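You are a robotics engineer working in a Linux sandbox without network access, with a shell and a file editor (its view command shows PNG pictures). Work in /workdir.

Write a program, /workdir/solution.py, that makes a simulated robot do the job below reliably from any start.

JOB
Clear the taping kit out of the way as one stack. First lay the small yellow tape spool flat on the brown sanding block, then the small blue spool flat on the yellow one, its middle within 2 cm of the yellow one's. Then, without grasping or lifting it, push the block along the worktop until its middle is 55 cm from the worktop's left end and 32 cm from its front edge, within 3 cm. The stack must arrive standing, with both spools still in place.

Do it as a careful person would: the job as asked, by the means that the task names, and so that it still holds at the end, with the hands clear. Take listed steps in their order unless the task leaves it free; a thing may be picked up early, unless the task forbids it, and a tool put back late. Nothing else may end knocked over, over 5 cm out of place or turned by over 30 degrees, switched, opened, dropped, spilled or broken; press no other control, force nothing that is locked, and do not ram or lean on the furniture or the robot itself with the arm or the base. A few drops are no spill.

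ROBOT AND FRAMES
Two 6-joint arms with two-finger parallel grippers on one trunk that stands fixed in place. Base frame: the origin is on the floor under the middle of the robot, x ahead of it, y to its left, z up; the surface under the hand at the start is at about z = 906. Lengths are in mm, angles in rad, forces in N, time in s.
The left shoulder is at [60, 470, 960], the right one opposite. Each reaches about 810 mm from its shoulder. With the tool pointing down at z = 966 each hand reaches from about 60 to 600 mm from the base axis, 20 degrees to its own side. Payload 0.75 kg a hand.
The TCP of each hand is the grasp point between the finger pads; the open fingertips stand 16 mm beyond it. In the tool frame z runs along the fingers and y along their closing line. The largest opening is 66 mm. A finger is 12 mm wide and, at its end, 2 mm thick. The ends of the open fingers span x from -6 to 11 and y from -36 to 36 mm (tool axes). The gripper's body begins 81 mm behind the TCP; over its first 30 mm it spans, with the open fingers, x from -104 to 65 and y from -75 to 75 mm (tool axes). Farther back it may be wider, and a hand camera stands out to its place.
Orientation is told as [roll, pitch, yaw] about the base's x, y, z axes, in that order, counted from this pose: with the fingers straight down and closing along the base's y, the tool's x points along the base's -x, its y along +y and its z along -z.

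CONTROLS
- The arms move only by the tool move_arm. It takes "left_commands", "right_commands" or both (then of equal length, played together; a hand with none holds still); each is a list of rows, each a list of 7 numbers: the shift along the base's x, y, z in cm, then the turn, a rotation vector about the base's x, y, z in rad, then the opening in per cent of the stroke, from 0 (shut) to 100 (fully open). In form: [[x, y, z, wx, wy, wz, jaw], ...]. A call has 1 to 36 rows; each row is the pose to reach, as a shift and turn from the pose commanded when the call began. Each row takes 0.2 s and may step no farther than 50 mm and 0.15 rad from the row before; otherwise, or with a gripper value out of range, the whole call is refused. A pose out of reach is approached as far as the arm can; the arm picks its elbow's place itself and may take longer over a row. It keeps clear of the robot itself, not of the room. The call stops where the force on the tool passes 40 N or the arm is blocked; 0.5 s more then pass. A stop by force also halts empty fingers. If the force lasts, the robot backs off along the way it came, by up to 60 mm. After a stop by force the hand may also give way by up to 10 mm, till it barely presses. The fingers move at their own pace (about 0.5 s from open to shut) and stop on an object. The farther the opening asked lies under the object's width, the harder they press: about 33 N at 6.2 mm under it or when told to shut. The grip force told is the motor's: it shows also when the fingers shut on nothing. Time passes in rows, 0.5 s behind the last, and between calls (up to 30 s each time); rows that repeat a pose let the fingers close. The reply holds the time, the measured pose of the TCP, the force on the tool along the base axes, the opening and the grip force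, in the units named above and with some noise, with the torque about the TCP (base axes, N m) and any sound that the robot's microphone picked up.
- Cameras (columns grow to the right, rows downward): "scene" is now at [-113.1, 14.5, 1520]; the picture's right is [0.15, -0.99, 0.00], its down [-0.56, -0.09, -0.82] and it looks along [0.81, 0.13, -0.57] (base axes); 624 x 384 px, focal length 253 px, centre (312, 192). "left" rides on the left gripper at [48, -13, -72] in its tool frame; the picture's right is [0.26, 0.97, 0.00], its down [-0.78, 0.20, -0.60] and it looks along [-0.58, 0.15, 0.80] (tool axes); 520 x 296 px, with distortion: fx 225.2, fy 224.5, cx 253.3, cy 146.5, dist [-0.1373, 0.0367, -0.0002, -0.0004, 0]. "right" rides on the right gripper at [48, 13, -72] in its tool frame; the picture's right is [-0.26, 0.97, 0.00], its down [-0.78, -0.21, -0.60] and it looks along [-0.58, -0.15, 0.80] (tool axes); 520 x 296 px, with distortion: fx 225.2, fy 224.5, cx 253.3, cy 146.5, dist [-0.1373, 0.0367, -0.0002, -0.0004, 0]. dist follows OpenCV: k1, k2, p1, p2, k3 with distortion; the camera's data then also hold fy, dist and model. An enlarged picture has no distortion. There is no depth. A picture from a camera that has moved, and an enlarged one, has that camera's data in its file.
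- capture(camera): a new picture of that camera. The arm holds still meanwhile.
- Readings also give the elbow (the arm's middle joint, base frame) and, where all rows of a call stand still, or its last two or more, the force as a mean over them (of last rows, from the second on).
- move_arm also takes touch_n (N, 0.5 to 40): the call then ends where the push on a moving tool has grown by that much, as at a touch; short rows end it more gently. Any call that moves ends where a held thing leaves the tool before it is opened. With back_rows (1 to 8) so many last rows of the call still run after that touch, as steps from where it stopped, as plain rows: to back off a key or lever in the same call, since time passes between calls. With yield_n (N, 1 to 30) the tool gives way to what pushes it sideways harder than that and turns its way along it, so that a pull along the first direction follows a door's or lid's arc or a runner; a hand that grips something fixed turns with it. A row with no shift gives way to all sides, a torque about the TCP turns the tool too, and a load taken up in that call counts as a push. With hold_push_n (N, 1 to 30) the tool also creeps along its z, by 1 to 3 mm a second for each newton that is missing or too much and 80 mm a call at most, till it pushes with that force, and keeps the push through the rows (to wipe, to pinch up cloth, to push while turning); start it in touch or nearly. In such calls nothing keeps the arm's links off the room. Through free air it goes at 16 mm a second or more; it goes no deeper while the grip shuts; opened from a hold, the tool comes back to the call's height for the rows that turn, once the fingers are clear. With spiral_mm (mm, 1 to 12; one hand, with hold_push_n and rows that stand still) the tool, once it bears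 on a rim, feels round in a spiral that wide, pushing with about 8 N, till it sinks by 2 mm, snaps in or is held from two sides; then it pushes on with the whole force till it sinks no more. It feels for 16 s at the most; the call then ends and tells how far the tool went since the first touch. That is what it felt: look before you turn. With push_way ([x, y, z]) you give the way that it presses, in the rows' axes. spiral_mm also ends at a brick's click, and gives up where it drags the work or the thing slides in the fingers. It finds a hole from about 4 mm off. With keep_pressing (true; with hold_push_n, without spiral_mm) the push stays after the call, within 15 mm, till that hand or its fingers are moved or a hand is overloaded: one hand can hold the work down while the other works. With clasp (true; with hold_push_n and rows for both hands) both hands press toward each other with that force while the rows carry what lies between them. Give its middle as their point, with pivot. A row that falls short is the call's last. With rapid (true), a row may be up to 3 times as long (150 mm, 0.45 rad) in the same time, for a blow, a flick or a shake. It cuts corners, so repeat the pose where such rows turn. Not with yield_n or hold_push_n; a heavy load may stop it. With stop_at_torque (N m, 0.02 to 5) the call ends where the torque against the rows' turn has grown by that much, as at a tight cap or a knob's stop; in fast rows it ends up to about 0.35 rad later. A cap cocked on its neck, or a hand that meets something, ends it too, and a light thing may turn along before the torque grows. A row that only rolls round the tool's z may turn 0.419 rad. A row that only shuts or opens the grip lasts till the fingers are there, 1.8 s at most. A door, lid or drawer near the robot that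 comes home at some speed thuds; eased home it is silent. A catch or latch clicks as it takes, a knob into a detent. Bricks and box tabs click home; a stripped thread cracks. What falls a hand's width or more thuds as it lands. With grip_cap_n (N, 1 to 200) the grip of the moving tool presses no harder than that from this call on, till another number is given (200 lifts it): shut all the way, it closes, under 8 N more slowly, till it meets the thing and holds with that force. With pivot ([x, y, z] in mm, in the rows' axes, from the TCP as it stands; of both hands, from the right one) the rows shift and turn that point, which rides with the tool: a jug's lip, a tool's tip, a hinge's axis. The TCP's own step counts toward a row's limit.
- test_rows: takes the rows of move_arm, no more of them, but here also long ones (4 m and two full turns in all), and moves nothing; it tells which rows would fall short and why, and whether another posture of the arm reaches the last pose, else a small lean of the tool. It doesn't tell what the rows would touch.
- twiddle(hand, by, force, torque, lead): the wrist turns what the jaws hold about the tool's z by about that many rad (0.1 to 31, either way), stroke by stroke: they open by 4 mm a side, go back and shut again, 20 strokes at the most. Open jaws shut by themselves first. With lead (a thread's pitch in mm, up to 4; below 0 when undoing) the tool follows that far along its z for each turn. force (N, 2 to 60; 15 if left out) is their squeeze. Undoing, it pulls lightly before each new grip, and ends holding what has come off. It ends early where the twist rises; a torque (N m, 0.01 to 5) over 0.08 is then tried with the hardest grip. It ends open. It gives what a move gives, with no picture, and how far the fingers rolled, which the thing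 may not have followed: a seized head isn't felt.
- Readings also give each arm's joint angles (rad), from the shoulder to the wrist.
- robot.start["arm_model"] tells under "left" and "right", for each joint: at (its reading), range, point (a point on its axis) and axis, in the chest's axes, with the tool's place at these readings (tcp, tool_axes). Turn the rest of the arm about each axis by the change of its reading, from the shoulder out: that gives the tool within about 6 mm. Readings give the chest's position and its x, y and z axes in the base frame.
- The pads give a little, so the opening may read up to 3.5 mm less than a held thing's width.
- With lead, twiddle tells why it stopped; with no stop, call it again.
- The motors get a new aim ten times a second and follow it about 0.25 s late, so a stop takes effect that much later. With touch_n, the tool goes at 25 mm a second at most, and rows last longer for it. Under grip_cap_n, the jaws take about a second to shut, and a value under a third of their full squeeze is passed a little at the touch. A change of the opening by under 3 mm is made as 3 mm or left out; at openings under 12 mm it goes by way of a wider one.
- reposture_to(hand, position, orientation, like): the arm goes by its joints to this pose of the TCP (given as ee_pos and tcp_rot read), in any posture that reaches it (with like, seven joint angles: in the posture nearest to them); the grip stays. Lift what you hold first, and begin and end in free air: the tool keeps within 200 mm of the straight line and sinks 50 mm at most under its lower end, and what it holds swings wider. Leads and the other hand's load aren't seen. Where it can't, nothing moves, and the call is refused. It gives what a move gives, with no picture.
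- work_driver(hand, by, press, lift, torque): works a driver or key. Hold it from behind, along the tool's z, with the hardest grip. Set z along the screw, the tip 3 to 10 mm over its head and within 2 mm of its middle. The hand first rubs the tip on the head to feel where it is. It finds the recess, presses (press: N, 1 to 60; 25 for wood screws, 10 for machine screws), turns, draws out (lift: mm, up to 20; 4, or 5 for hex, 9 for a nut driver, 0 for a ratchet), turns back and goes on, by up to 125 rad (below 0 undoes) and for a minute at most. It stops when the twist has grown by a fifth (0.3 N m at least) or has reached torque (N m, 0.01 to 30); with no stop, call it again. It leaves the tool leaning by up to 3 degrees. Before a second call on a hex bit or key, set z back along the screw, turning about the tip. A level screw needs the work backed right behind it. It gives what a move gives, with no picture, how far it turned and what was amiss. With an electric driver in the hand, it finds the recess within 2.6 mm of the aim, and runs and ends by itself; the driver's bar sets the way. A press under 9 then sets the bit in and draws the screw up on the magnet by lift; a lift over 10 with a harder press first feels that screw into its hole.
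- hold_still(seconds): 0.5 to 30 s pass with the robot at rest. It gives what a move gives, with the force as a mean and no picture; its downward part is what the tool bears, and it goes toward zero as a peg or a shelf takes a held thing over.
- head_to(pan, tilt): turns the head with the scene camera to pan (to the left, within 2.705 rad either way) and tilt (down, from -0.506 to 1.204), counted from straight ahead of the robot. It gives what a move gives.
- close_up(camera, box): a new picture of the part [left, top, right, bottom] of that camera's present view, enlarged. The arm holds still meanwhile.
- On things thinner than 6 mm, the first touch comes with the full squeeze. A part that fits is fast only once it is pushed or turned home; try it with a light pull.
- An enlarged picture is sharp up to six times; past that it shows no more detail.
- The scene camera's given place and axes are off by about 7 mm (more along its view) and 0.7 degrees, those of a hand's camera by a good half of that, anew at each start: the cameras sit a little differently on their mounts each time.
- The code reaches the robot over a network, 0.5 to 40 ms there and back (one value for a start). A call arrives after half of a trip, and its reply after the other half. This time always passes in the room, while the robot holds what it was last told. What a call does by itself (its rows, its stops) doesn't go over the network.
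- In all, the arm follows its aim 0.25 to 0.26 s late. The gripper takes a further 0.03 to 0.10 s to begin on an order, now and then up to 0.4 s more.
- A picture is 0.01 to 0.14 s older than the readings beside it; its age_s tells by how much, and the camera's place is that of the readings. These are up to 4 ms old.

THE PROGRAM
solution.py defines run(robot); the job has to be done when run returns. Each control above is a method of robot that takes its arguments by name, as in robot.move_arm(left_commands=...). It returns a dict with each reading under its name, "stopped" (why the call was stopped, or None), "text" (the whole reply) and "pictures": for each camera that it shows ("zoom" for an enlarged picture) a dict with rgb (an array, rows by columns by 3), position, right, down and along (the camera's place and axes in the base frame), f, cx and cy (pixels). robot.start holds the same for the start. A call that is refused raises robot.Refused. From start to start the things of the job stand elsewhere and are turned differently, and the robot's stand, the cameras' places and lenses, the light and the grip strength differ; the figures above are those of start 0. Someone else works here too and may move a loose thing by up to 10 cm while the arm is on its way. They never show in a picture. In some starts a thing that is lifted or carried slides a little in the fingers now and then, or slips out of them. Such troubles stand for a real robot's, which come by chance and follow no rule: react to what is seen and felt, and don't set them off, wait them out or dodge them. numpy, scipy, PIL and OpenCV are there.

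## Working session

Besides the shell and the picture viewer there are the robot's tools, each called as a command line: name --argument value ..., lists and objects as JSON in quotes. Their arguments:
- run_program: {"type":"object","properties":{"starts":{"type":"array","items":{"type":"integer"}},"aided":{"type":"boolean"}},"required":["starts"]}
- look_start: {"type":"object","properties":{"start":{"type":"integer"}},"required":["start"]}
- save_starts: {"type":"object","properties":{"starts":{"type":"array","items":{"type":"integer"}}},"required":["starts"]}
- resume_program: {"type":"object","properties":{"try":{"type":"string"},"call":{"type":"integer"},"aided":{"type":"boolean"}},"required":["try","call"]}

Start 0 reads:
time_s: 0.0
left_ee_pos: [368.8, 282.2, 1087.8]
left_tcp_rot: [0.005, 0.009, 0.0]
left_wrist_force: [-1.3, 0.1, -1.2]
left_moment: [0.05, -0.02, -0.01]
left_opening: 65.9
left_gripper_force: 0.1
left_joint angles: [0.546, 0.017, 0.0, 1.457, 0.0, 1.677, 0.545]
left_elbow: [116.0, 435.9, 1259.0]
right_ee_pos: [286.5, -46.7, 1085.7]
right_tcp_rot: [-0.012, 0.007, 0.002]
right_wrist_force: [1.0, 0.2, 0.5]
right_moment: [0.0, 0.02, 0.0]
right_opening: 65.9
right_gripper_force: 0.1
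right_joint angles: [1.08, 0.506, 0.0, 0.754, 0.0, 1.897, 1.077]
right_elbow: [152.9, -295.8, 1193.9]
chest position: [-0.1, -0.1, 959.6]
chest axes: [[1.0, -0.0002, 0.0], [0.0002, 1.0, 0.0], [0.0, 0.0, 1.0]]
head pan, tilt: [0.154, 0.602]
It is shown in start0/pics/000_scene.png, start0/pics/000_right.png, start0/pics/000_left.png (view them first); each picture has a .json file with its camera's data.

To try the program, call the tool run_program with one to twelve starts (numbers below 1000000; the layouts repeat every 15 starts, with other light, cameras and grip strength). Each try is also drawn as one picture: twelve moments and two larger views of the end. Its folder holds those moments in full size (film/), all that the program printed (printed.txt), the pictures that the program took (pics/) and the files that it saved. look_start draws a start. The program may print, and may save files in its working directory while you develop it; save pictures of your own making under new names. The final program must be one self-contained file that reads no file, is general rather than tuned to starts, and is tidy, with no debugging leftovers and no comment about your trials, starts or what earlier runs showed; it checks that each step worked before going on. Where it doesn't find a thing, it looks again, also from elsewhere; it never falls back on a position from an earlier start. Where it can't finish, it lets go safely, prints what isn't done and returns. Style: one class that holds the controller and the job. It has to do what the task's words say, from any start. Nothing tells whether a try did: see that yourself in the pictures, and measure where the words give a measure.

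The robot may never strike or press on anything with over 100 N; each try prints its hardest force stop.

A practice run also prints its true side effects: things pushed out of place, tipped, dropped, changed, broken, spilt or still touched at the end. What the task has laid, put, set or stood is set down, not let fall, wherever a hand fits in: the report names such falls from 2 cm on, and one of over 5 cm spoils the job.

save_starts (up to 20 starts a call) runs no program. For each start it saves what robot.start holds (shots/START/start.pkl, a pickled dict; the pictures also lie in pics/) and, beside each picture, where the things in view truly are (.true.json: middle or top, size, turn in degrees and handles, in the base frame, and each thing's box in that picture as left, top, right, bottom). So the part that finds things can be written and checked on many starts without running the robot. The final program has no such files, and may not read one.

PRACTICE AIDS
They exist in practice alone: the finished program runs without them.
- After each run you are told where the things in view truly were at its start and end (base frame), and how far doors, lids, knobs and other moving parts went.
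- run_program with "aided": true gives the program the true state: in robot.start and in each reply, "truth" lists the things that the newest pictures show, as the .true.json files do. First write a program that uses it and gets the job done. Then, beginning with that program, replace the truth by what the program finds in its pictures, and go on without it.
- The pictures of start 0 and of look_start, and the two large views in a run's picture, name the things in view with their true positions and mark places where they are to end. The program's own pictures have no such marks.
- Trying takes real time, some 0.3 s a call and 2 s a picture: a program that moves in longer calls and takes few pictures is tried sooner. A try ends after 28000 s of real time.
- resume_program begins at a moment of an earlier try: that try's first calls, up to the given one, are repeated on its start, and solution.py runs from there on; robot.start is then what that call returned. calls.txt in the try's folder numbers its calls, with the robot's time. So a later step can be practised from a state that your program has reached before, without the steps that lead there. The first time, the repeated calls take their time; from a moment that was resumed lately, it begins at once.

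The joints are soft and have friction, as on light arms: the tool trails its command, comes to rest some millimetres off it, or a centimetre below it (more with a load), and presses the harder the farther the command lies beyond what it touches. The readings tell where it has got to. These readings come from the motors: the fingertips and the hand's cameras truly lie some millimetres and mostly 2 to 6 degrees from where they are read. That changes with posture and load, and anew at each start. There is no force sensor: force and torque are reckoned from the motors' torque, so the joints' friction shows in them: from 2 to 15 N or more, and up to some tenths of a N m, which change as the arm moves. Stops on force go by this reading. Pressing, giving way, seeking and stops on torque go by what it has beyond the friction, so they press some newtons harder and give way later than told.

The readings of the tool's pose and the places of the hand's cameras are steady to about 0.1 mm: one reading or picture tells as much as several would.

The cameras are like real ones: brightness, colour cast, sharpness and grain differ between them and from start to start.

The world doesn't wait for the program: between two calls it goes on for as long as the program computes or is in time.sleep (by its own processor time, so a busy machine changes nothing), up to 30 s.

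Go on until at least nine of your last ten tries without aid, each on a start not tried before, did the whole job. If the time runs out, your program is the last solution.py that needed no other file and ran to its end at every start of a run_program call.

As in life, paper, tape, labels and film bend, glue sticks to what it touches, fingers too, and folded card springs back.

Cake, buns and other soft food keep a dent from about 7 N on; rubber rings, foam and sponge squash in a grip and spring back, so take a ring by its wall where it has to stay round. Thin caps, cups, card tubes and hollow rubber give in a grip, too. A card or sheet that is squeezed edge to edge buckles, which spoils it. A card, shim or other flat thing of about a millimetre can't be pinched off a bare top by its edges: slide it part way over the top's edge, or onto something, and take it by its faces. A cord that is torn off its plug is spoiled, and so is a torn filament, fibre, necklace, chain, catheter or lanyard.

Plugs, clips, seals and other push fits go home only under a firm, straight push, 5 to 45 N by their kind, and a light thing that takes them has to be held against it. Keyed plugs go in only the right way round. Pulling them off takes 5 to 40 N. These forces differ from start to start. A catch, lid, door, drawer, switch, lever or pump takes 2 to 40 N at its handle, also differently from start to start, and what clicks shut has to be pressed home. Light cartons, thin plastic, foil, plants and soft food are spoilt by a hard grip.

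```bash
cd /workdir; ls -laR . | head -50; for f in start0/pics/*.json; do echo $f; cat $f; echo; done; nproc; free -g; python -V
```

```text
.:
total 16
drwxr-xr-x  4 agent agent 4096 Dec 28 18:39 .
drwxr-xr-x 22 root  root  4096 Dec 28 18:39 ..
drwxr-xr-x  2 agent agent 4096 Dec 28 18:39 pics
drwxr-xr-x  3 agent agent 4096 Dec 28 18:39 start0

./pics:
total 8
drwxr-xr-x 2 agent agent 4096 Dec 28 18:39 .
drwxr-xr-x 4 agent agent 4096 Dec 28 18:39 ..

./start0:
total 12
drwxr-xr-x 3 agent agent 4096 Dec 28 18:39 .
drwxr-xr-x 4 agent agent 4096 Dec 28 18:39 ..
drwxr-xr-x 2 agent agent 4096 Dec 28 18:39 pics

./start0/pics:
total 680
drwxr-xr-x 2 agent agent   4096 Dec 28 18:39 .
drwxr-xr-x 3 agent agent   4096 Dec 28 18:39 ..
-rw-r--r-- 1 agent agent    275 Jan  1  1970 000_left.json
-rw-r--r-- 1 agent agent 179886 Jan  1  1970 000_left.png
-rw-r--r-- 1 agent agent    277 Jan  1  1970 000_right.json
-rw-r--r-- 1 agent agent 171707 Jan  1  1970 000_right.png
-rw-r--r-- 1 agent agent    195 Jan  1  1970 000_scene.json
-rw-r--r-- 1 agent agent 322215 Jan  1  1970 000_scene.png
start0/pics/000_left.json
{"position": [321.1, 268.1, 1160.1], "right": [-0.256, 0.9667, 0.0081], "down": [0.7813, 0.2019, 0.5906], "along": [0.5693, 0.1576, -0.8069], "f": 225.2, "cx": 253.3, "cy": 146.5, "fy": 224.5, "dist": [-0.1373, 0.0367, -0.0002, -0.0004, 0], "model": "radial", "age_s": 0.016}
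start0/pics/000_right.json
{"position": [239.3, -32.2, 1157.4], "right": [0.2544, 0.967, -0.0144], "down": [0.7799, -0.1963, 0.5943], "along": [0.5718, -0.1624, -0.8042], "f": 225.2, "cx": 253.3, "cy": 146.5, "fy": 224.5, "dist": [-0.1373, 0.0367, -0.0002, -0.0004, 0], "model": "radial", "age_s": 0.021}
start0/pics/000_scene.json
{"position": [-113.1, 14.5, 1520.0], "right": [0.152, -0.9884, 0.0], "down": [-0.5598, -0.0861, -0.8241], "along": [0.8146, 0.1253, -0.5664], "f": 252.9, "cx": 312.0, "cy": 192.0, "age_s": 0.031}
2
               total        used        free      shared  buff/cache   available
Mem:               3           0           3           0           0           3
Swap:              0           0           0
Python 3.13.15
```

View /workdir/start0/pics/000_scene.png

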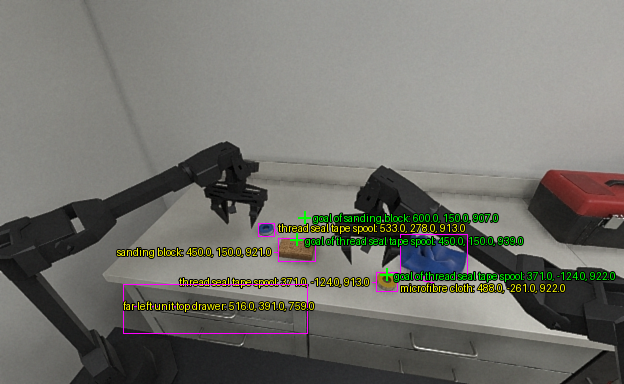

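View /workdir/start0/pics/000_right.png

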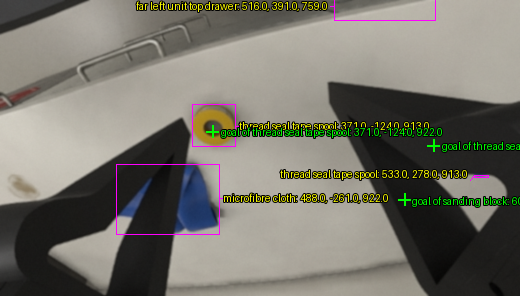

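View /workdir/start0/pics/000_left.png

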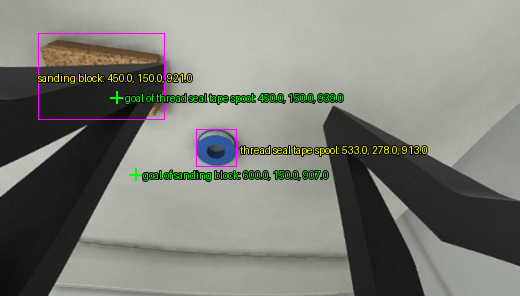

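save_starts --starts '[0,1,2,3,4,5,6,7,8,9,10,11,12,13,14,15,16,17,18,19]'

```text
shots/0: start.pkl, pics/000_scene.true.json, pics/000_right.true.json, pics/000_left.true.json
shots/1: start.pkl, pics/000_scene.true.json, pics/000_right.true.json, pics/000_left.true.json
shots/2: start.pkl, pics/000_scene.true.json, pics/000_right.true.json, pics/000_left.true.json
shots/3: start.pkl, pics/000_scene.true.json, pics/000_right.true.json, pics/000_left.true.json
shots/4: start.pkl, pics/000_scene.true.json, pics/000_right.true.json, pics/000_left.true.json
shots/5: start.pkl, pics/000_scene.true.json, pics/000_right.true.json, pics/000_left.true.json
shots/6: start.pkl, pics/000_scene.true.json, pics/000_right.true.json, pics/000_left.true.json
shots/7: start.pkl, pics/000_scene.true.json, pics/000_right.true.json, pics/000_left.true.json
shots/8: start.pkl, pics/000_scene.true.json, pics/000_right.true.json, pics/000_left.true.json
shots/9: start.pkl, pics/000_scene.true.json, pics/000_right.true.json, pics/000_left.true.json
shots/10: start.pkl, pics/000_scene.true.json, pics/000_right.true.json, pics/000_left.true.json
shots/11: start.pkl, pics/000_scene.true.json, pics/000_right.true.json, pics/000_left.true.json
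shots/12: start.pkl, pics/000_scene.true.json, pics/000_right.true.json, pics/000_left.true.json
shots/13: start.pkl, pics/000_scene.true.json, pics/000_right.true.json, pics/000_left.true.json
shots/14: start.pkl, pics/000_scene.true.json, pics/000_right.true.json, pics/000_left.true.json
shots/15: start.pkl, pics/000_scene.true.json, pics/000_right.true.json, pics/000_left.true.json
shots/16: start.pkl, pics/000_scene.true.json, pics/000_right.true.json, pics/000_left.true.json
shots/17: start.pkl, pics/000_scene.true.json, pics/000_right.true.json, pics/000_left.true.json
shots/18: start.pkl, pics/000_scene.true.json, pics/000_right.true.json, pics/000_left.true.json
shots/19: start.pkl, pics/000_scene.true.json, pics/000_right.true.json, pics/000_left.true.json
```

```bash
cd /workdir; ls -R shots/0; cat shots/0/pics/*.true.json; python -c "
import pickle
s=pickle.load(open('shots/0/start.pkl','rb'))
for k,v in s.items():
    if k=='pictures':
        for c,p in v.items(): print(c,{a:(b if a!='rgb' else b.shape) for a,b in p.items()})
    else: print(k,':',v)
"
```

```text
shots/0:
pics
start.pkl

shots/0/pics:
000_left.json
000_left.png
000_left.true.json
000_right.json
000_right.png
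000_right.true.json
000_scene.json
000_scene.png
000_scene.true.json
{"time_s": 0.0, "things": [{"name": "thread seal tape spool", "centre": [371.0, -124.0, 913.0], "size": [54.0, 54.0, 15.0], "yaw": -45.0, "tilt": 0, "foot_top_z": [906.0, 921.0]}, {"name": "sanding block", "centre": [450.0, 150.0, 921.0], "size": [110.0, 62.0, 30.0], "yaw": -90.0, "tilt": 0, "foot_top_z": [906.0, 936.0], "box": [38, 33, 164, 119]}, {"name": "thread seal tape spool", "centre": [533.0, 278.0, 913.0], "size": [54.0, 54.0, 15.0], "yaw": 135.0, "tilt": 0, "foot_top_z": [906.0, 921.0], "box": [196, 129, 236, 166]}, {"name": "microfibre cloth", "centre": [488.0, -261.0, 922.0], "corners": [[506.0, -381.0, 922.0], [548.0, -178.0, 931.0], [431.0, -175.0, 917.0], [435.0, -345.0, 914.0]], "top_z": 960.0, "own_corners": [[532.0, -189.0, 909.0], [570.0, -284.0, 913.0], [506.0, -381.0, 922.0], [478.0, -215.0, 931.0]], "lies_open": 0.43}, {"name": "far left unit top drawer", "centre": [516.0, 391.0, 759.0], "handles": [[269.0, 391.0, 791.0]], "moves": "slides", "axis": [-1.0, 0.0, 0.0], "now": 0.0, "shut_open": [0.0, 420.0]}]}{"time_s": 0.0, "things": [{"name": "thread seal tape spool", "centre": [371.0, -124.0, 913.0], "size": [54.0, 54.0, 15.0], "yaw": -45.0, "tilt": 0, "foot_top_z": [906.0, 921.0], "box": [192, 104, 235, 146]}, {"name": "sanding block", "centre": [450.0, 150.0, 921.0], "size": [110.0, 62.0, 30.0], "yaw": -90.0, "tilt": 0, "foot_top_z": [906.0, 936.0]}, {"name": "thread seal tape spool", "centre": [533.0, 278.0, 913.0], "size": [54.0, 54.0, 15.0], "yaw": 135.0, "tilt": 0, "foot_top_z": [906.0, 921.0], "box": [474, 175, 488, 177]}, {"name": "microfibre cloth", "centre": [488.0, -261.0, 922.0], "corners": [[506.0, -381.0, 922.0], [548.0, -178.0, 931.0], [431.0, -175.0, 917.0], [435.0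, -345.0, 914.0]], "top_z": 960.0, "own_corners": [[532.0, -189.0, 909.0], [570.0, -284.0, 913.0], [506.0, -381.0, 922.0], [478.0, -215.0, 931.0]], "lies_open": 0.43, "box": [116, 164, 219, 234]}, {"name": "far left unit top drawer", "centre": [516.0, 391.0, 759.0], "handles": [[269.0, 391.0, 791.0]], "moves": "slides", "axis": [-1.0, 0.0, 0.0], "now": 0.0, "shut_open": [0.0, 420.0], "box": [334, -14, 435, 20]}]}{"time_s": 0.0, "things": [{"name": "thread seal tape spool", "centre": [371.0, -124.0, 913.0], "size": [54.0, 54.0, 15.0], "yaw": -45.0, "tilt": 0, "foot_top_z": [906.0, 921.0], "box": [376, 272, 397, 291]}, {"name": "sanding block", "centre": [450.0, 150.0, 921.0], "size": [110.0, 62.0, 30.0], "yaw": -90.0, "tilt": 0, "foot_top_z": [906.0, 936.0], "box": [278, 238, 315, 261]}, {"name": "thread seal tape spool", "centre": [533.0, 278.0, 913.0], "size": [54.0, 54.0, 15.0], "yaw": 135.0, "tilt": 0, "foot_top_z": [906.0, 921.0], "box": [258, 223, 274, 236]}, {"name": "microfibre cloth", "centre": [488.0, -261.0, 922.0], "corners": [[506.0, -381.0, 922.0], [548.0, -178.0, 931.0], [431.0, -175.0, 917.0], [435.0, -345.0, 914.0]], "top_z": 960.0, "own_corners": [[532.0, -189.0, 909.0], [570.0, -284.0, 913.0], [506.0, -381.0, 922.0], [478.0, -215.0, 931.0]], "lies_open": 0.43, "box": [400, 234, 467, 277]}, {"name": "far left unit top drawer", "centre": [516.0, 391.0, 759.0], "handles": [[269.0, 391.0, 791.0]], "moves": "slides", "axis": [-1.0, 0.0, 0.0], "now": 0.0, "shut_open": [0.0, 420.0], "box": [123, 284, 307, 333]}]}stopped : None
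text : time_s: 0.0
left_ee_pos: [368.8, 282.2, 1087.8]
left_tcp_rot: [0.005, 0.009, 0.0]
left_wrist_force: [-1.3, 0.1, -1.2]
left_moment: [0.05, -0.02, -0.01]
left_opening: 65.9
left_gripper_force: 0.1
left_joint angles: [0.546, 0.017, 0.0, 1.457, 0.0, 1.677, 0.545]
left_elbow: [116.0, 435.9, 1259.0]
right_ee_pos: [286.5, -46.7, 1085.7]
right_tcp_rot: [-0.012, 0.007, 0.002]
right_wrist_force: [1.0, 0.2, 0.5]
right_moment: [0.0, 0.02, 0.0]
right_opening: 65.9
right_gripper_force: 0.1
right_joint angles: [1.08, 0.506, 0.0, 0.754, 0.0, 1.897, 1.077]
right_elbow: [152.9, -295.8, 1193.9]
chest position: [-0.1, -0.1, 959.6]
chest axes: [[1.0, -0.0002, 0.0], [0.0002, 1.0, 0.0], [0.0, 0.0, 1.0]]
head pan, tilt: [0.154, 0.602]
time_s : 0.0
left_ee_pos : [368.8, 282.2, 1087.8]
left_tcp_rot : [0.005, 0.009, 0.0]
left_wrist_force : [-1.3, 0.1, -1.2]
left_moment : [0.05, -0.02, -0.01]
left_opening : 65.9
left_gripper_force : 0.1
left_joint angles : [0.546, 0.017, 0.0, 1.457, 0.0, 1.677, 0.545]
left_elbow : [116.0, 435.9, 1259.0]
right_ee_pos : [286.5, -46.7, 1085.7]
right_tcp_rot : [-0.012, 0.007, 0.002]
right_wrist_force : [1.0, 0.2, 0.5]
right_moment : [0.0, 0.02, 0.0]
right_opening : 65.9
right_gripper_force : 0.1
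right_joint angles : [1.08, 0.506, 0.0, 0.754, 0.0, 1.897, 1.077]
right_elbow : [152.9, -295.8, 1193.9]
chest position : [-0.1, -0.1, 959.6]
chest axes : [[1.0, -0.0002, 0.0], [0.0002, 1.0, 0.0], [0.0, 0.0, 1.0]]
head pan, tilt : [0.154, 0.602]
scene {'position': array([-113.1,   14.5, 1520. ]), 'right': array([ 0.152 , -0.9884,  0.    ]), 'down': array([-0.5598, -0.0861, -0.8241]), 'along': array([ 0.8146,  0.1253, -0.5664]), 'f': 252.9, 'cx': 312.0, 'cy': 192.0, 'age_s': 0.031, 'rgb': (384, 624, 3)}
right {'position': array([ 239.3,  -32.2, 1157.4]), 'right': array([ 0.2544,  0.967 , -0.0144]), 'down': array([ 0.7799, -0.1963,  0.5943]), 'along': array([ 0.5718, -0.1624, -0.8042]), 'f': 225.2, 'cx': 253.3, 'cy': 146.5, 'fy': 224.5, 'dist': array([-0.1373,  0.0367, -0.0002, -0.0004,  0.    ]), 'model': 'radial', 'age_s': 0.021, 'rgb': (296, 520, 3)}
left {'position': array([ 321.1,  268.1, 1160.1]), 'right': array([-0.256 ,  0.9667,  0.0081]), 'down': array([0.7813, 0.2019, 0.5906]), 'along': array([ 0.5693,  0.1576, -0.8069]), 'f': 225.2, 'cx': 253.3, 'cy': 146.5, 'fy': 224.5, 'dist': array([-0.1373,  0.0367, -0.0002, -0.0004,  0.    ]), 'model': 'radial', 'age_s': 0.016, 'rgb': (296, 520, 3)}
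arm_model : {'left': {'at': [0.54629, 0.0178, 0.00017, 1.45735, 0.00017, 1.67796, 0.54524], 'range': [[-3.05433, 3.05433], [-1.81514, 1.22173], [0.0, 0.0], [0.03491, 3.10669], [-3.05433, 3.05433], [-1.8326, 2.19911], [-3.05433, 3.05433]], 'point': [[60.0, 470.0, -48.0], [60.0, 470.0, 0.0], [60.0, 470.0, 0.0], [115.5, 436.3, 298.9], [285.6, 332.8, 318.0], [370.6, 281.1, 327.5], [369.6, 281.7, 222.8]], 'axis': [[0.0, 0.0, -1.0], [0.5195, 0.8544, 0.0], [0.0, 0.0, 0.0], [0.5195, 0.8544, 0.0], [-0.8505, 0.5172, -0.0955], [0.5196, 0.8544, -0.0002], [0.01, -0.0058, 0.9999]], 'slides': [False, False, False, False, False, False, False], 'tcp': [368.7, 282.3, 127.8], 'tool_axes': [[-1.0, 0.0003, 0.0092], [0.0003, 1.0, 0.0058], [-0.0092, 0.0058, -0.9999]]}, 'right': {'at': [1.07949, 0.50597, 0.0, 0.75346, 0.00035, 1.897, 1.07739], 'range': [[-3.05433, 3.05433], [-1.81514, 1.22173], [0.0, 0.0], [0.03491, 3.10669], [-3.05433, 3.05433], [-1.8326, 2.19911], [-3.05433, 3.05433]], 'point': [[60.0, -470.0, -48.1], [60.0, -470.0, 0.0], [60.0, -470.0, 0.0], [153.2, -295.9, 233.5], [243.0, -128.0, 294.8], [287.9, -44.0, 325.4], [287.1, -45.4, 220.7]], 'axis': [[0.0, 0.0, 1.0], [-0.8817, 0.4717, 0.0], [0.0, 0.0, 0.0], [-0.8817, 0.4717, 0.0], [0.449, 0.8394, 0.3063], [-0.8818, 0.4716, 0.0003], [-0.0073, -0.013, -0.9999]], 'slides': [False, False, False, False, False, False, False], 'tcp': [286.5, -46.6, 125.7], 'tool_axes': [[-1.0, -0.0014, 0.0065], [-0.0015, 0.9999, -0.013], [-0.0065, -0.013, -0.9999]]}}
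```

```bash
cd /workdir; mkdir -p dev; cat > dev/mont.py <<'E'
import pickle, numpy as np
from PIL import Image, ImageDraw
for part,rng in enumerate([range(0,6),range(6,12),range(12,18)]):
    W=Image.new('RGB',(624*3,384*2))
    for j,i in enumerate(rng):
        s=pickle.load(open(f'shots/{i}/start.pkl','rb'))
        im=Image.fromarray(s['pictures']['scene']['rgb']); ImageDraw.Draw(im).text((5,5),str(i),fill=(255,0,0))
        W.paste(im,((j%3)*624,(j//3)*384))
    W.save(f'dev/m{part}.png')
E
python dev/mont.py
```

```text
(no output)
```

View /workdir/dev/m0.png

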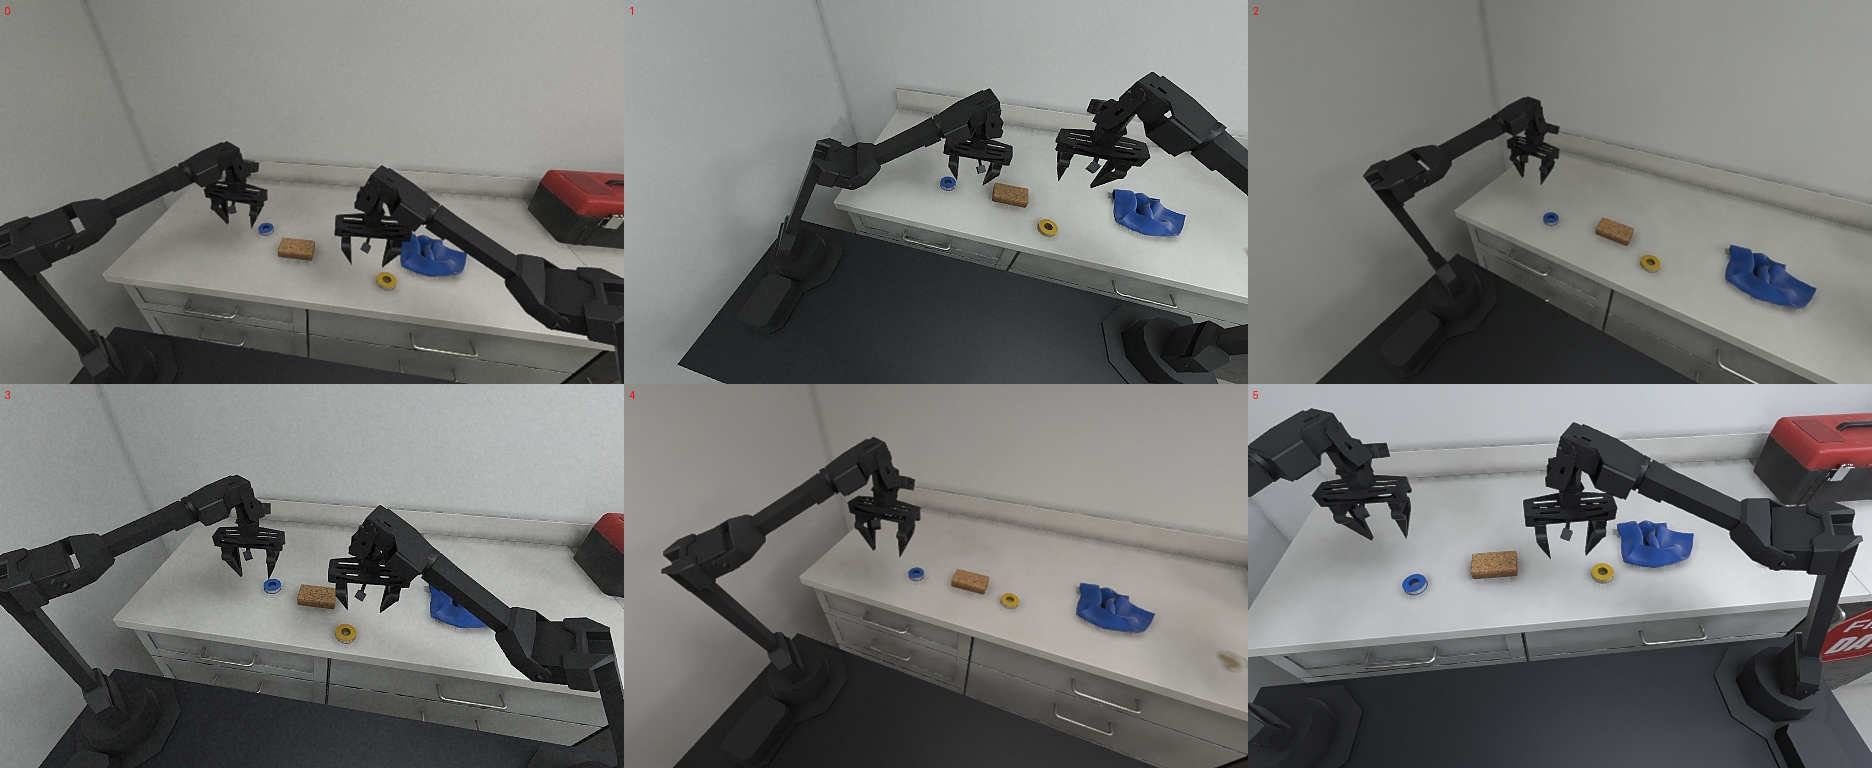

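View /workdir/dev/m1.png

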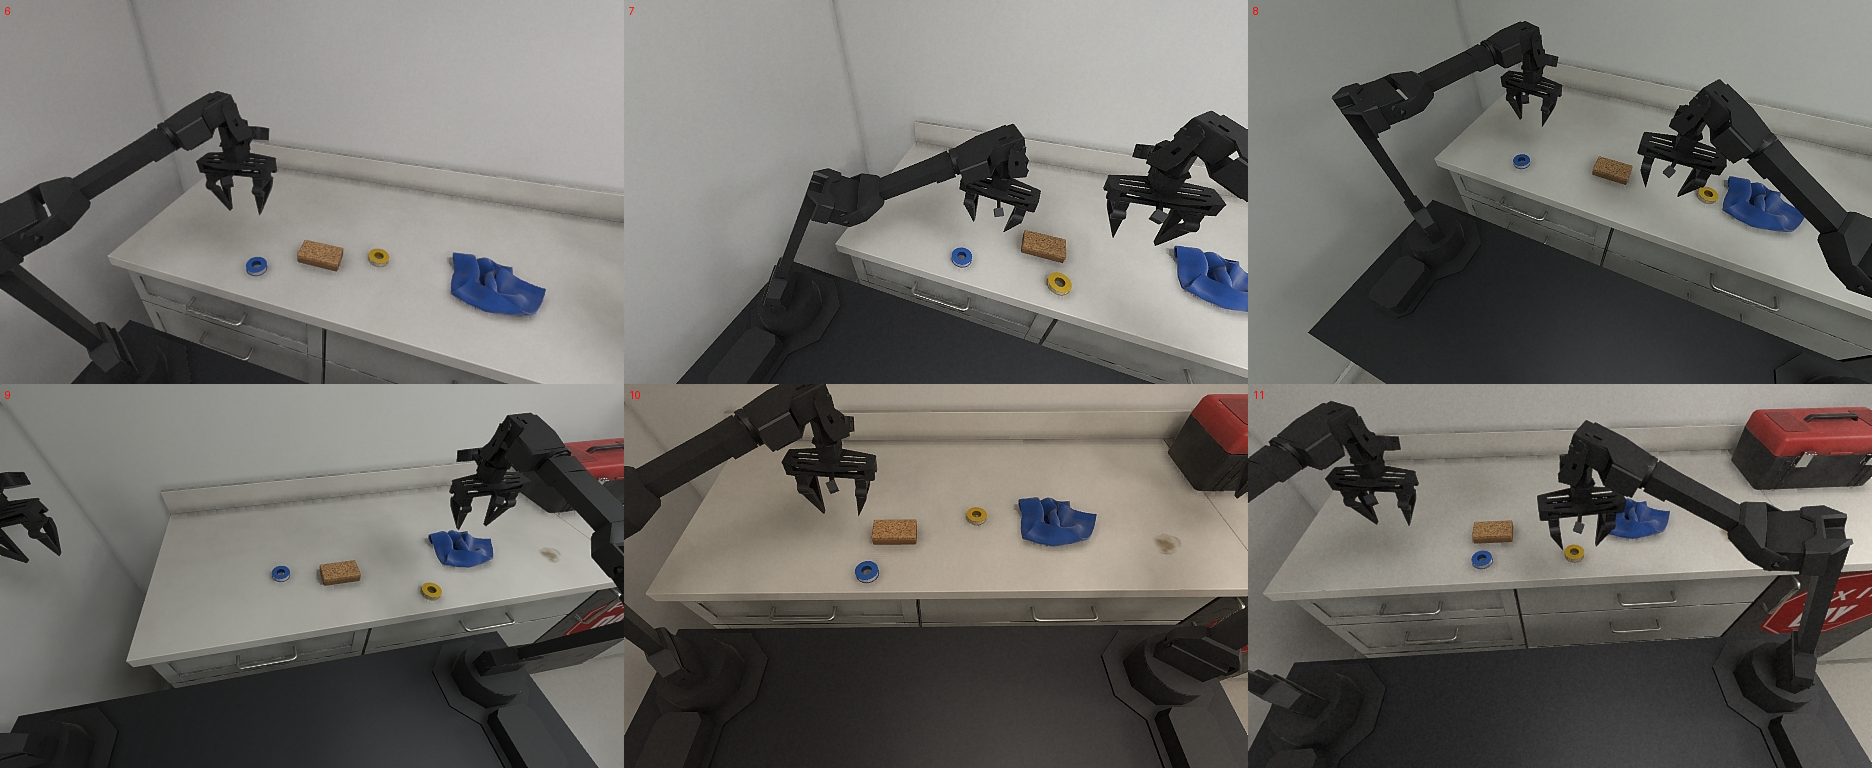

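View /workdir/dev/m2.png

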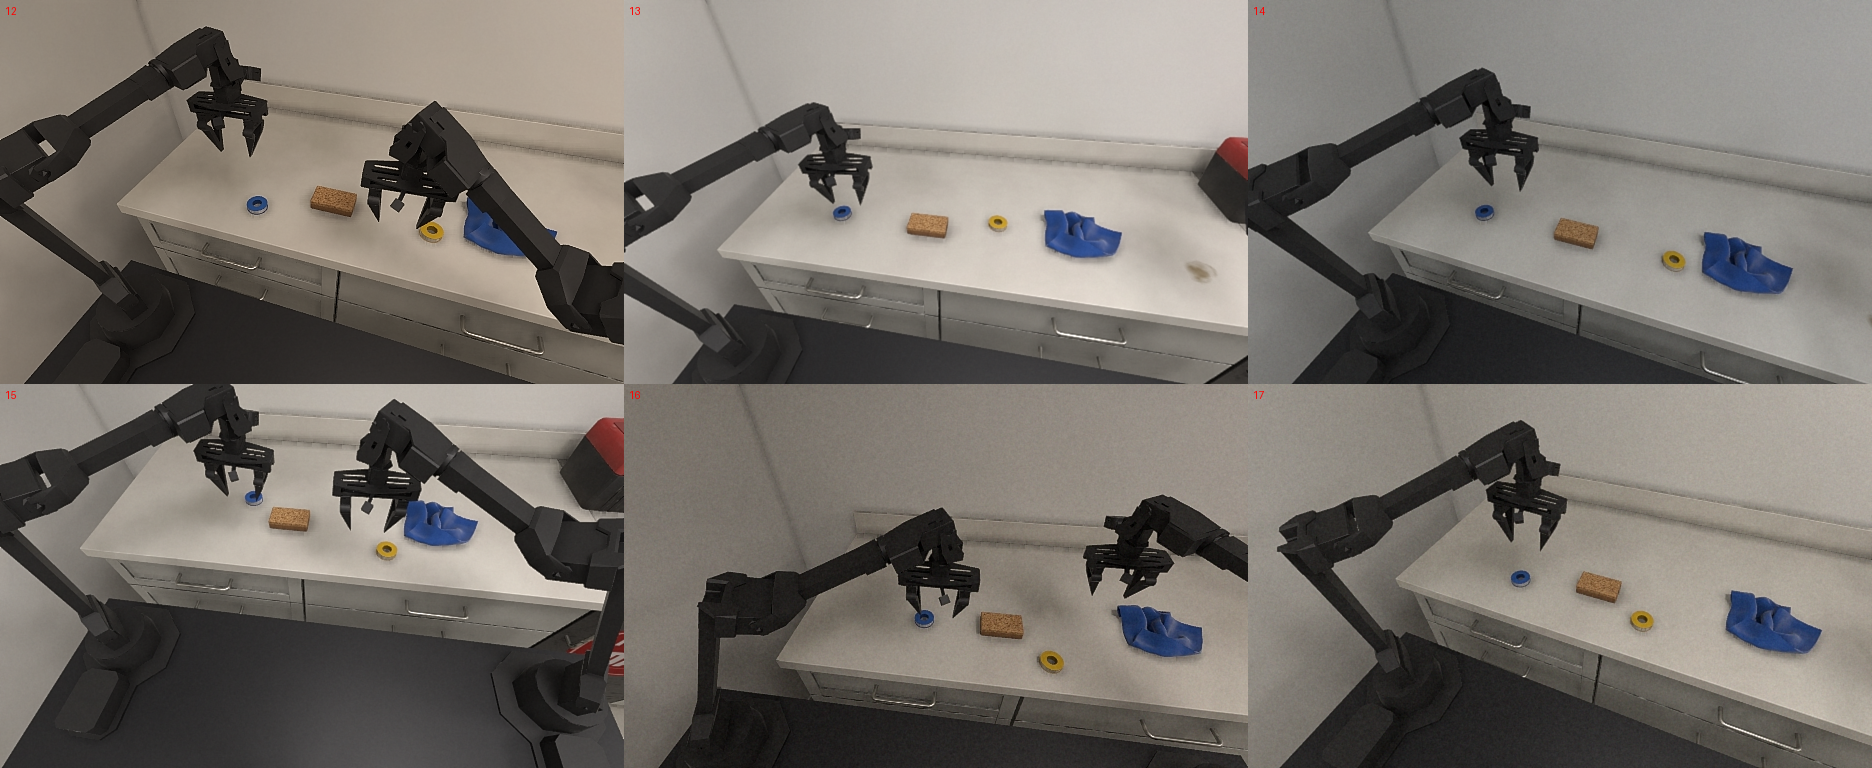

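```bash
cd /workdir; python -c "
import json,pickle
for i in range(20):
    s=pickle.load(open(f'shots/{i}/start.pkl','rb'))
    print(i,'L',s['left_ee_pos'],'R',s['right_ee_pos'],s['head pan, tilt'],s['pictures']['scene']['f'],s['pictures']['scene']['position'], s['chest position'])
    seen=set()
    for c in ['scene','left','right']:
      for t in json.load(open(f'shots/{i}/pics/000_{c}.true.json'))['things']:
        k=(t['name'],tuple(t['centre']))
        if k in seen: continue
        seen.add(k)
        print('    ',t['name'],t['centre'],t.get('size'),t.get('yaw'),t.get('handles',''),t.get('axis',''))
"
```

```text
0 L [368.8, 282.2, 1087.8] R [286.5, -46.7, 1085.7] [0.154, 0.602] 252.9 [-113.1   14.5 1520. ] [-0.1, -0.1, 959.6]
     thread seal tape spool [371.0, -124.0, 913.0] [54.0, 54.0, 15.0] -45.0  
     sanding block [450.0, 150.0, 921.0] [110.0, 62.0, 30.0] -90.0  
     thread seal tape spool [533.0, 278.0, 913.0] [54.0, 54.0, 15.0] 135.0  
     microfibre cloth [488.0, -261.0, 922.0] None None  
     far left unit top drawer [516.0, 391.0, 759.0] None None [[269.0, 391.0, 791.0]] [-1.0, 0.0, 0.0]
1 L [288.2, 34.6, 1085.7] R [289.5, -203.6, 1143.7] [0.264, 0.864] 230.1 [-127.    21.5 1496.6] [0.1, -0.1, 960.2]
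     thread seal tape spool [305.0, -216.0, 913.0] [54.0, 54.0, 15.0] 35.0  
     sanding block [400.0, -100.0, 921.0] [110.0, 62.0, 30.0] -90.0  
     thread seal tape spool [402.0, 110.0, 913.0] [54.0, 54.0, 15.0] -60.0  
     far left unit top drawer [466.0, 141.0, 759.0] None None [[219.0, 142.0, 791.0]] [-1.0, 0.0, 0.0]
     microfibre cloth [438.0, -511.0, 922.0] None None  
2 L [358.6, 392.8, 1112.5] R [300.4, -470.2, 1158.3] [0.508, 0.656] 247.8 [-125.8   45.2 1514.8] [-0.1, -0.0, 960.0]
     thread seal tape spool [383.0, 19.0, 913.0] [54.0, 54.0, 15.0] -144.0  
     sanding block [450.0, 150.0, 921.0] [110.0, 62.0, 30.0] -90.0  
     thread seal tape spool [406.0, 365.0, 913.0] [54.0, 54.0, 15.0] -14.0  
     microfibre cloth [488.0, -261.0, 922.0] None None  
     far left unit top drawer [516.0, 391.0, 759.0] None None [[269.0, 392.0, 791.0]] [-1.0, 0.0, 0.0]
3 L [346.2, 234.4, 1087.8] R [288.3, -31.5, 1085.3] [0.168, 0.716] 278.6 [-117.8   15.1 1509.4] [0.1, 0.2, 960.1]
     thread seal tape spool [334.0, 7.0, 913.0] [54.0, 54.0, 15.0] -92.0  
     sanding block [450.0, 100.0, 921.0] [110.0, 62.0, 30.0] -90.0  
     thread seal tape spool [477.0, 246.0, 913.0] [54.0, 54.0, 15.0] 138.0  
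     microfibre cloth [488.0, -311.0, 922.0] None None  
     far left unit top drawer [516.0, 341.0, 759.0] None None [[269.0, 341.0, 791.0]] [-1.0, 0.0, 0.0]
4 L [290.5, 301.1, 1162.3] R [300.4, -469.8, 1158.1] [0.361, 0.738] 266.9 [-123.3   31.6 1507.4] [-0.1, 0.0, 960.0]
     thread seal tape spool [466.0, 16.0, 913.0] [54.0, 54.0, 15.0] -140.0  
     sanding block [500.0, 150.0, 921.0] [110.0, 62.0, 30.0] -90.0  
     thread seal tape spool [477.0, 332.0, 913.0] [54.0, 54.0, 15.0] -114.0  
     microfibre cloth [538.0, -261.0, 922.0] None None  
5 L [359.1, 281.7, 1087.8] R [281.4, -69.4, 1085.7] [-0.101, 0.881] 310.4 [-125.7   -8.3 1495.2] [0.1, 0.1, 960.2]
     thread seal tape spool [351.0, -162.0, 913.0] [54.0, 54.0, 15.0] -1.0  
     sanding block [400.0, 100.0, 921.0] [110.0, 62.0, 30.0] -90.0  
     thread seal tape spool [362.0, 288.0, 913.0] [54.0, 54.0, 15.0] 120.0  
     microfibre cloth [438.0, -311.0, 922.0] None None  
     far left unit top drawer [466.0, 341.0, 759.0] None None [[219.0, 341.0, 791.0]] [-1.0, 0.0, 0.0]
6 L [322.3, 324.5, 1146.9] R [300.1, -469.9, 1158.5] [0.318, 0.586] 308.3 [-116.2   29.8 1521.5] [0.1, 0.0, 959.9]
     thread seal tape spool [495.0, 53.0, 913.0] [54.0, 54.0, 15.0] -103.0  
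     sanding block [450.0, 200.0, 921.0] [110.0, 62.0, 30.0] -90.0  
     thread seal tape spool [367.0, 346.0, 913.0] [54.0, 54.0, 15.0] -140.0  
     microfibre cloth [488.0, -211.0, 922.0] None None  
7 L [287.0, 45.6, 1085.8] R [290.5, -203.8, 1136.1] [0.332, 0.714] 265.9 [-121.4   29.4 1509.5] [0.1, 0.1, 959.9]
     thread seal tape spool [299.0, -142.0, 913.0] [54.0, 54.0, 15.0] 27.0  
     sanding block [400.0, -100.0, 921.0] [110.0, 62.0, 30.0] -90.0  
     thread seal tape spool [297.0, 102.0, 913.0] [54.0, 54.0, 15.0] 126.0  
     far left unit top drawer [466.0, 141.0, 759.0] None None [[219.0, 142.0, 791.0]] [-1.0, 0.0, 0.0]
     microfibre cloth [438.0, -511.0, 922.0] None None  
8 L [386.9, 330.0, 1087.8] R [288.1, -35.4, 1085.6] [0.394, 0.885] 260.0 [-131.8   31.4 1494.9] [0.0, 0.0, 960.0]
     thread seal tape spool [470.0, -180.0, 913.0] [54.0, 54.0, 15.0] -63.0  
     sanding block [450.0, 100.0, 921.0] [110.0, 62.0, 30.0] -90.0  
     thread seal tape spool [377.0, 379.0, 913.0] [54.0, 54.0, 15.0] -70.0  
     far left unit top drawer [516.0, 341.0, 759.0] None None [[269.0, 341.0, 791.0]] [-1.0, 0.0, 0.0]
     microfibre cloth [488.0, -311.0, 922.0] None None  
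9 L [396.4, 470.2, 1117.4] R [321.5, -481.9, 1122.7] [-0.188, 0.824] 266.3 [-123.5  -15.9 1499.9] [0.2, 0.1, 960.0]
     thread seal tape spool [289.0, -435.0, 913.0] [54.0, 54.0, 15.0] 37.0  
     sanding block [400.0, -200.0, 921.0] [110.0, 62.0, 30.0] -90.0  
     thread seal tape spool [434.0, -29.0, 913.0] [54.0, 54.0, 15.0] 78.0  
     microfibre cloth [438.0, -611.0, 922.0] None None  
     inner left unit top drawer [457.0, -635.0, 759.0] None None [[212.0, -635.0, 791.0]] [-1.0, 0.0, 0.0]
10 L [310.9, 170.0, 1087.7] R [365.7, -669.1, 1074.3] [-0.007, 0.965] 303.3 [-1.3050e+02 -5.0000e-01  1.4886e+03] [0.1, -0.2, 960.0]
     thread seal tape spool [461.0, -113.0, 913.0] [54.0, 54.0, 15.0] -152.0  
     sanding block [400.0, 100.0, 921.0] [110.0, 62.0, 30.0] -90.0  
     thread seal tape spool [281.0, 158.0, 913.0] [54.0, 54.0, 15.0] -149.0  
     far left unit top drawer [466.0, 341.0, 759.0] None None [[219.0, 341.0, 791.0]] [-1.0, 0.0, 0.0]
     microfibre cloth [438.0, -311.0, 922.0] None None  
     tool box lid [658.0, -950.0, 1073.0] None None [[553.0, -950.0, 1036.0]] [0.0, 1.0, 0.0]
     tool box [660.0, -950.0, 967.0] [400.0, 208.0, 123.0] -90.0  
11 L [375.3, 322.6, 1087.8] R [282.4, -65.1, 1086.3] [-0.063, 0.897] 290.1 [-126.4   -5.1 1493.9] [0.0, -0.1, 959.9]
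     thread seal tape spool [408.0, -74.0, 913.0] [54.0, 54.0, 15.0] 17.0  
     sanding block [500.0, 150.0, 921.0] [110.0, 62.0, 30.0] -90.0  
     thread seal tape spool [401.0, 173.0, 913.0] [54.0, 54.0, 15.0] 157.0  
     microfibre cloth [538.0, -261.0, 922.0] None None  
     far left unit top drawer [566.0, 391.0, 759.0] None None [[319.0, 392.0, 791.0]] [-1.0, 0.0, 0.0]
12 L [337.0, 336.9, 1133.1] R [289.9, -16.3, 1085.2] [0.297, 0.752] 318.8 [-122.1   25.9 1506.2] [-0.1, 0.0, 960.0]
     thread seal tape spool [425.0, -99.0, 913.0] [54.0, 54.0, 15.0] -98.0  
     sanding block [450.0, 150.0, 921.0] [110.0, 62.0, 30.0] -90.0  
     thread seal tape spool [382.0, 338.0, 913.0] [54.0, 54.0, 15.0] 154.0  
     microfibre cloth [488.0, -261.0, 922.0] None None  
     far left unit top drawer [516.0, 391.0, 759.0] None None [[269.0, 391.0, 791.0]] [-1.0, 0.0, 0.0]
13 L [348.0, 320.3, 1088.2] R [300.1, -470.6, 1158.0] [0.173, 0.691] 289.2 [-116.8   15.8 1511.8] [-0.1, -0.2, 960.0]
     thread seal tape spool [496.0, -47.0, 913.0] [54.0, 54.0, 15.0] -28.0  
     sanding block [450.0, 150.0, 921.0] [110.0, 62.0, 30.0] -90.0  
     thread seal tape spool [465.0, 420.0, 913.0] [54.0, 54.0, 15.0] -24.0  
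     microfibre cloth [488.0, -261.0, 922.0] None None  
     far left unit top drawer [516.0, 391.0, 759.0] None None [[269.0, 392.0, 791.0]] [-1.0, 0.0, 0.0]
14 L [303.1, 289.1, 1141.5] R [300.2, -470.2, 1158.5] [0.314, 0.698] 285.9 [-120.2   28.3 1511.1] [-0.1, -0.1, 960.0]
     thread seal tape spool [394.0, -106.0, 913.0] [54.0, 54.0, 15.0] 142.0  
     sanding block [400.0, 150.0, 921.0] [110.0, 62.0, 30.0] -90.0  
     thread seal tape spool [397.0, 431.0, 913.0] [54.0, 54.0, 15.0] 35.0  
     microfibre cloth [438.0, -261.0, 922.0] None None  
     tool box left catch [542.0, -788.0, 1028.0] None None [[534.0, -788.0, 1049.0]] [0.0, -1.0, 0.0]
     far left unit top drawer [466.0, 391.0, 759.0] None None [[219.0, 391.0, 791.0]] [-1.0, 0.0, 0.0]
15 L [349.5, 230.5, 1087.8] R [285.9, -49.4, 1085.8] [0.133, 0.956] 283.4 [-130.7   10.1 1489.2] [0.1, -0.0, 960.1]
     thread seal tape spool [371.0, -124.0, 913.0] [54.0, 54.0, 15.0] -45.0  
     sanding block [450.0, 150.0, 921.0] [110.0, 62.0, 30.0] -90.0  
     thread seal tape spool [533.0, 278.0, 913.0] [54.0, 54.0, 15.0] 135.0  
     microfibre cloth [488.0, -261.0, 922.0] None None  
     far left unit top drawer [516.0, 391.0, 759.0] None None [[269.0, 392.0, 791.0]] [-1.0, 0.0, 0.0]
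16 L [283.5, 61.4, 1086.0] R [384.8, -315.3, 1088.2] [0.113, 0.696] 281.5 [-116.3   10.4 1511.1] [-0.1, 0.0, 960.0]
     thread seal tape spool [305.0, -216.0, 913.0] [54.0, 54.0, 15.0] 35.0  
     sanding block [400.0, -100.0, 921.0] [110.0, 62.0, 30.0] -90.0  
     thread seal tape spool [402.0, 110.0, 913.0] [54.0, 54.0, 15.0] -60.0  
     microfibre cloth [438.0, -511.0, 922.0] None None  
     far left unit top drawer [466.0, 141.0, 759.0] None None [[219.0, 141.0, 791.0]] [-1.0, 0.0, 0.0]
     inner left unit top drawer [457.0, -535.0, 759.0] None None [[212.0, -535.0, 791.0]] [-1.0, 0.0, 0.0]
17 L [313.7, 277.3, 1139.0] R [300.6, -470.2, 1158.7] [0.389, 0.766] 307.5 [-125.6   33.4 1504.9] [0.0, 0.1, 959.9]
     thread seal tape spool [383.0, 19.0, 913.0] [54.0, 54.0, 15.0] -144.0  
     sanding block [450.0, 150.0, 921.0] [110.0, 62.0, 30.0] -90.0  
     thread seal tape spool [406.0, 365.0, 913.0] [54.0, 54.0, 15.0] -14.0  
     microfibre cloth [488.0, -261.0, 922.0] None None  
     far left unit top drawer [516.0, 391.0, 759.0] None None [[269.0, 392.0, 791.0]] [-1.0, 0.0, 0.0]
18 L [271.8, 226.7, 1158.0] R [286.2, -45.2, 1085.7] [0.559, 0.925] 237.8 [-140.    41.9 1491.7] [0.2, 0.2, 960.0]
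     thread seal tape spool [334.0, 7.0, 913.0] [54.0, 54.0, 15.0] -92.0  
     sanding block [450.0, 100.0, 921.0] [110.0, 62.0, 30.0] -90.0  
     thread seal tape spool [477.0, 246.0, 913.0] [54.0, 54.0, 15.0] 138.0  
     microfibre cloth [488.0, -311.0, 922.0] None None  
19 L [330.9, 255.3, 1087.9] R [300.5, -469.7, 1158.3] [0.363, 0.857] 246.8 [-129.3   29.6 1497.2] [0.2, -0.0, 959.9]
     thread seal tape spool [466.0, 16.0, 913.0] [54.0, 54.0, 15.0] -140.0  
     sanding block [500.0, 150.0, 921.0] [110.0, 62.0, 30.0] -90.0  
     thread seal tape spool [477.0, 332.0, 913.0] [54.0, 54.0, 15.0] -114.0  
     microfibre cloth [538.0, -261.0, 922.0] None None  
     far left unit top drawer [566.0, 391.0, 759.0] None None [[319.0, 392.0, 791.0]] [-1.0, 0.0, 0.0]
```

look_start --start 9

```text
time_s: 0.0
left_ee_pos: [396.4, 470.2, 1117.4]
left_tcp_rot: [0.0, 0.011, -0.001]
left_wrist_force: [0.2, 0.7, 0.0]
left_moment: [0.02, 0.04, 0.02]
left_opening: 66.0
left_gripper_force: 0.0
left_joint angles: [0.0, -0.052, 0.0, 1.442, 0.0, 1.765, -0.003]
left_elbow: [104.0, 469.8, 1263.1]
right_ee_pos: [321.5, -481.9, 1122.7]
right_tcp_rot: [0.001, 0.009, 0.0]
right_wrist_force: [-0.3, -0.1, -0.7]
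right_moment: [-0.01, 0.07, 0.02]
right_opening: 66.0
right_gripper_force: 0.0
right_joint angles: [-0.047, -0.297, 0.0, 1.672, 0.002, 1.775, -0.047]
right_elbow: [28.9, -469.0, 1264.1]
chest position: [0.2, 0.1, 960.0]
chest axes: [[1.0, 0.0, 0.0], [0.0, 1.0, 0.0], [0.0, 0.0, 1.0]]
head pan, tilt: [-0.188, 0.824]
pictures: runs/002_start9/pics/000_scene.png, runs/002_start9/pics/000_right.png, runs/002_start9/pics/000_left.png
```

look_start --start 4

```text
time_s: 0.0
left_ee_pos: [290.5, 301.1, 1162.3]
left_tcp_rot: [0.003, 0.007, 0.0]
left_wrist_force: [1.4, -0.4, 0.2]
left_moment: [-0.01, 0.04, 0.01]
left_opening: 65.9
left_gripper_force: 0.0
left_joint angles: [0.632, -0.185, 0.0, 1.429, 0.002, 1.906, 0.63]
left_elbow: [63.0, 468.2, 1266.1]
right_ee_pos: [300.4, -469.8, 1158.1]
right_tcp_rot: [0.0, 0.007, -0.003]
right_wrist_force: [0.5, -0.5, 0.5]
right_moment: [0.06, -0.03, 0.0]
right_opening: 65.9
right_gripper_force: 0.0
right_joint angles: [0.0, -0.335, 0.0, 1.583, 0.0, 1.901, 0.002]
right_elbow: [17.0, -470.0, 1262.8]
chest position: [-0.1, 0.0, 960.0]
chest axes: [[1.0, 0.0, 0.0], [0.0, 1.0, 0.0], [0.0, 0.0, 1.0]]
head pan, tilt: [0.361, 0.738]
pictures: runs/003_start4/pics/000_scene.png, runs/003_start4/pics/000_right.png, runs/003_start4/pics/000_left.png
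```

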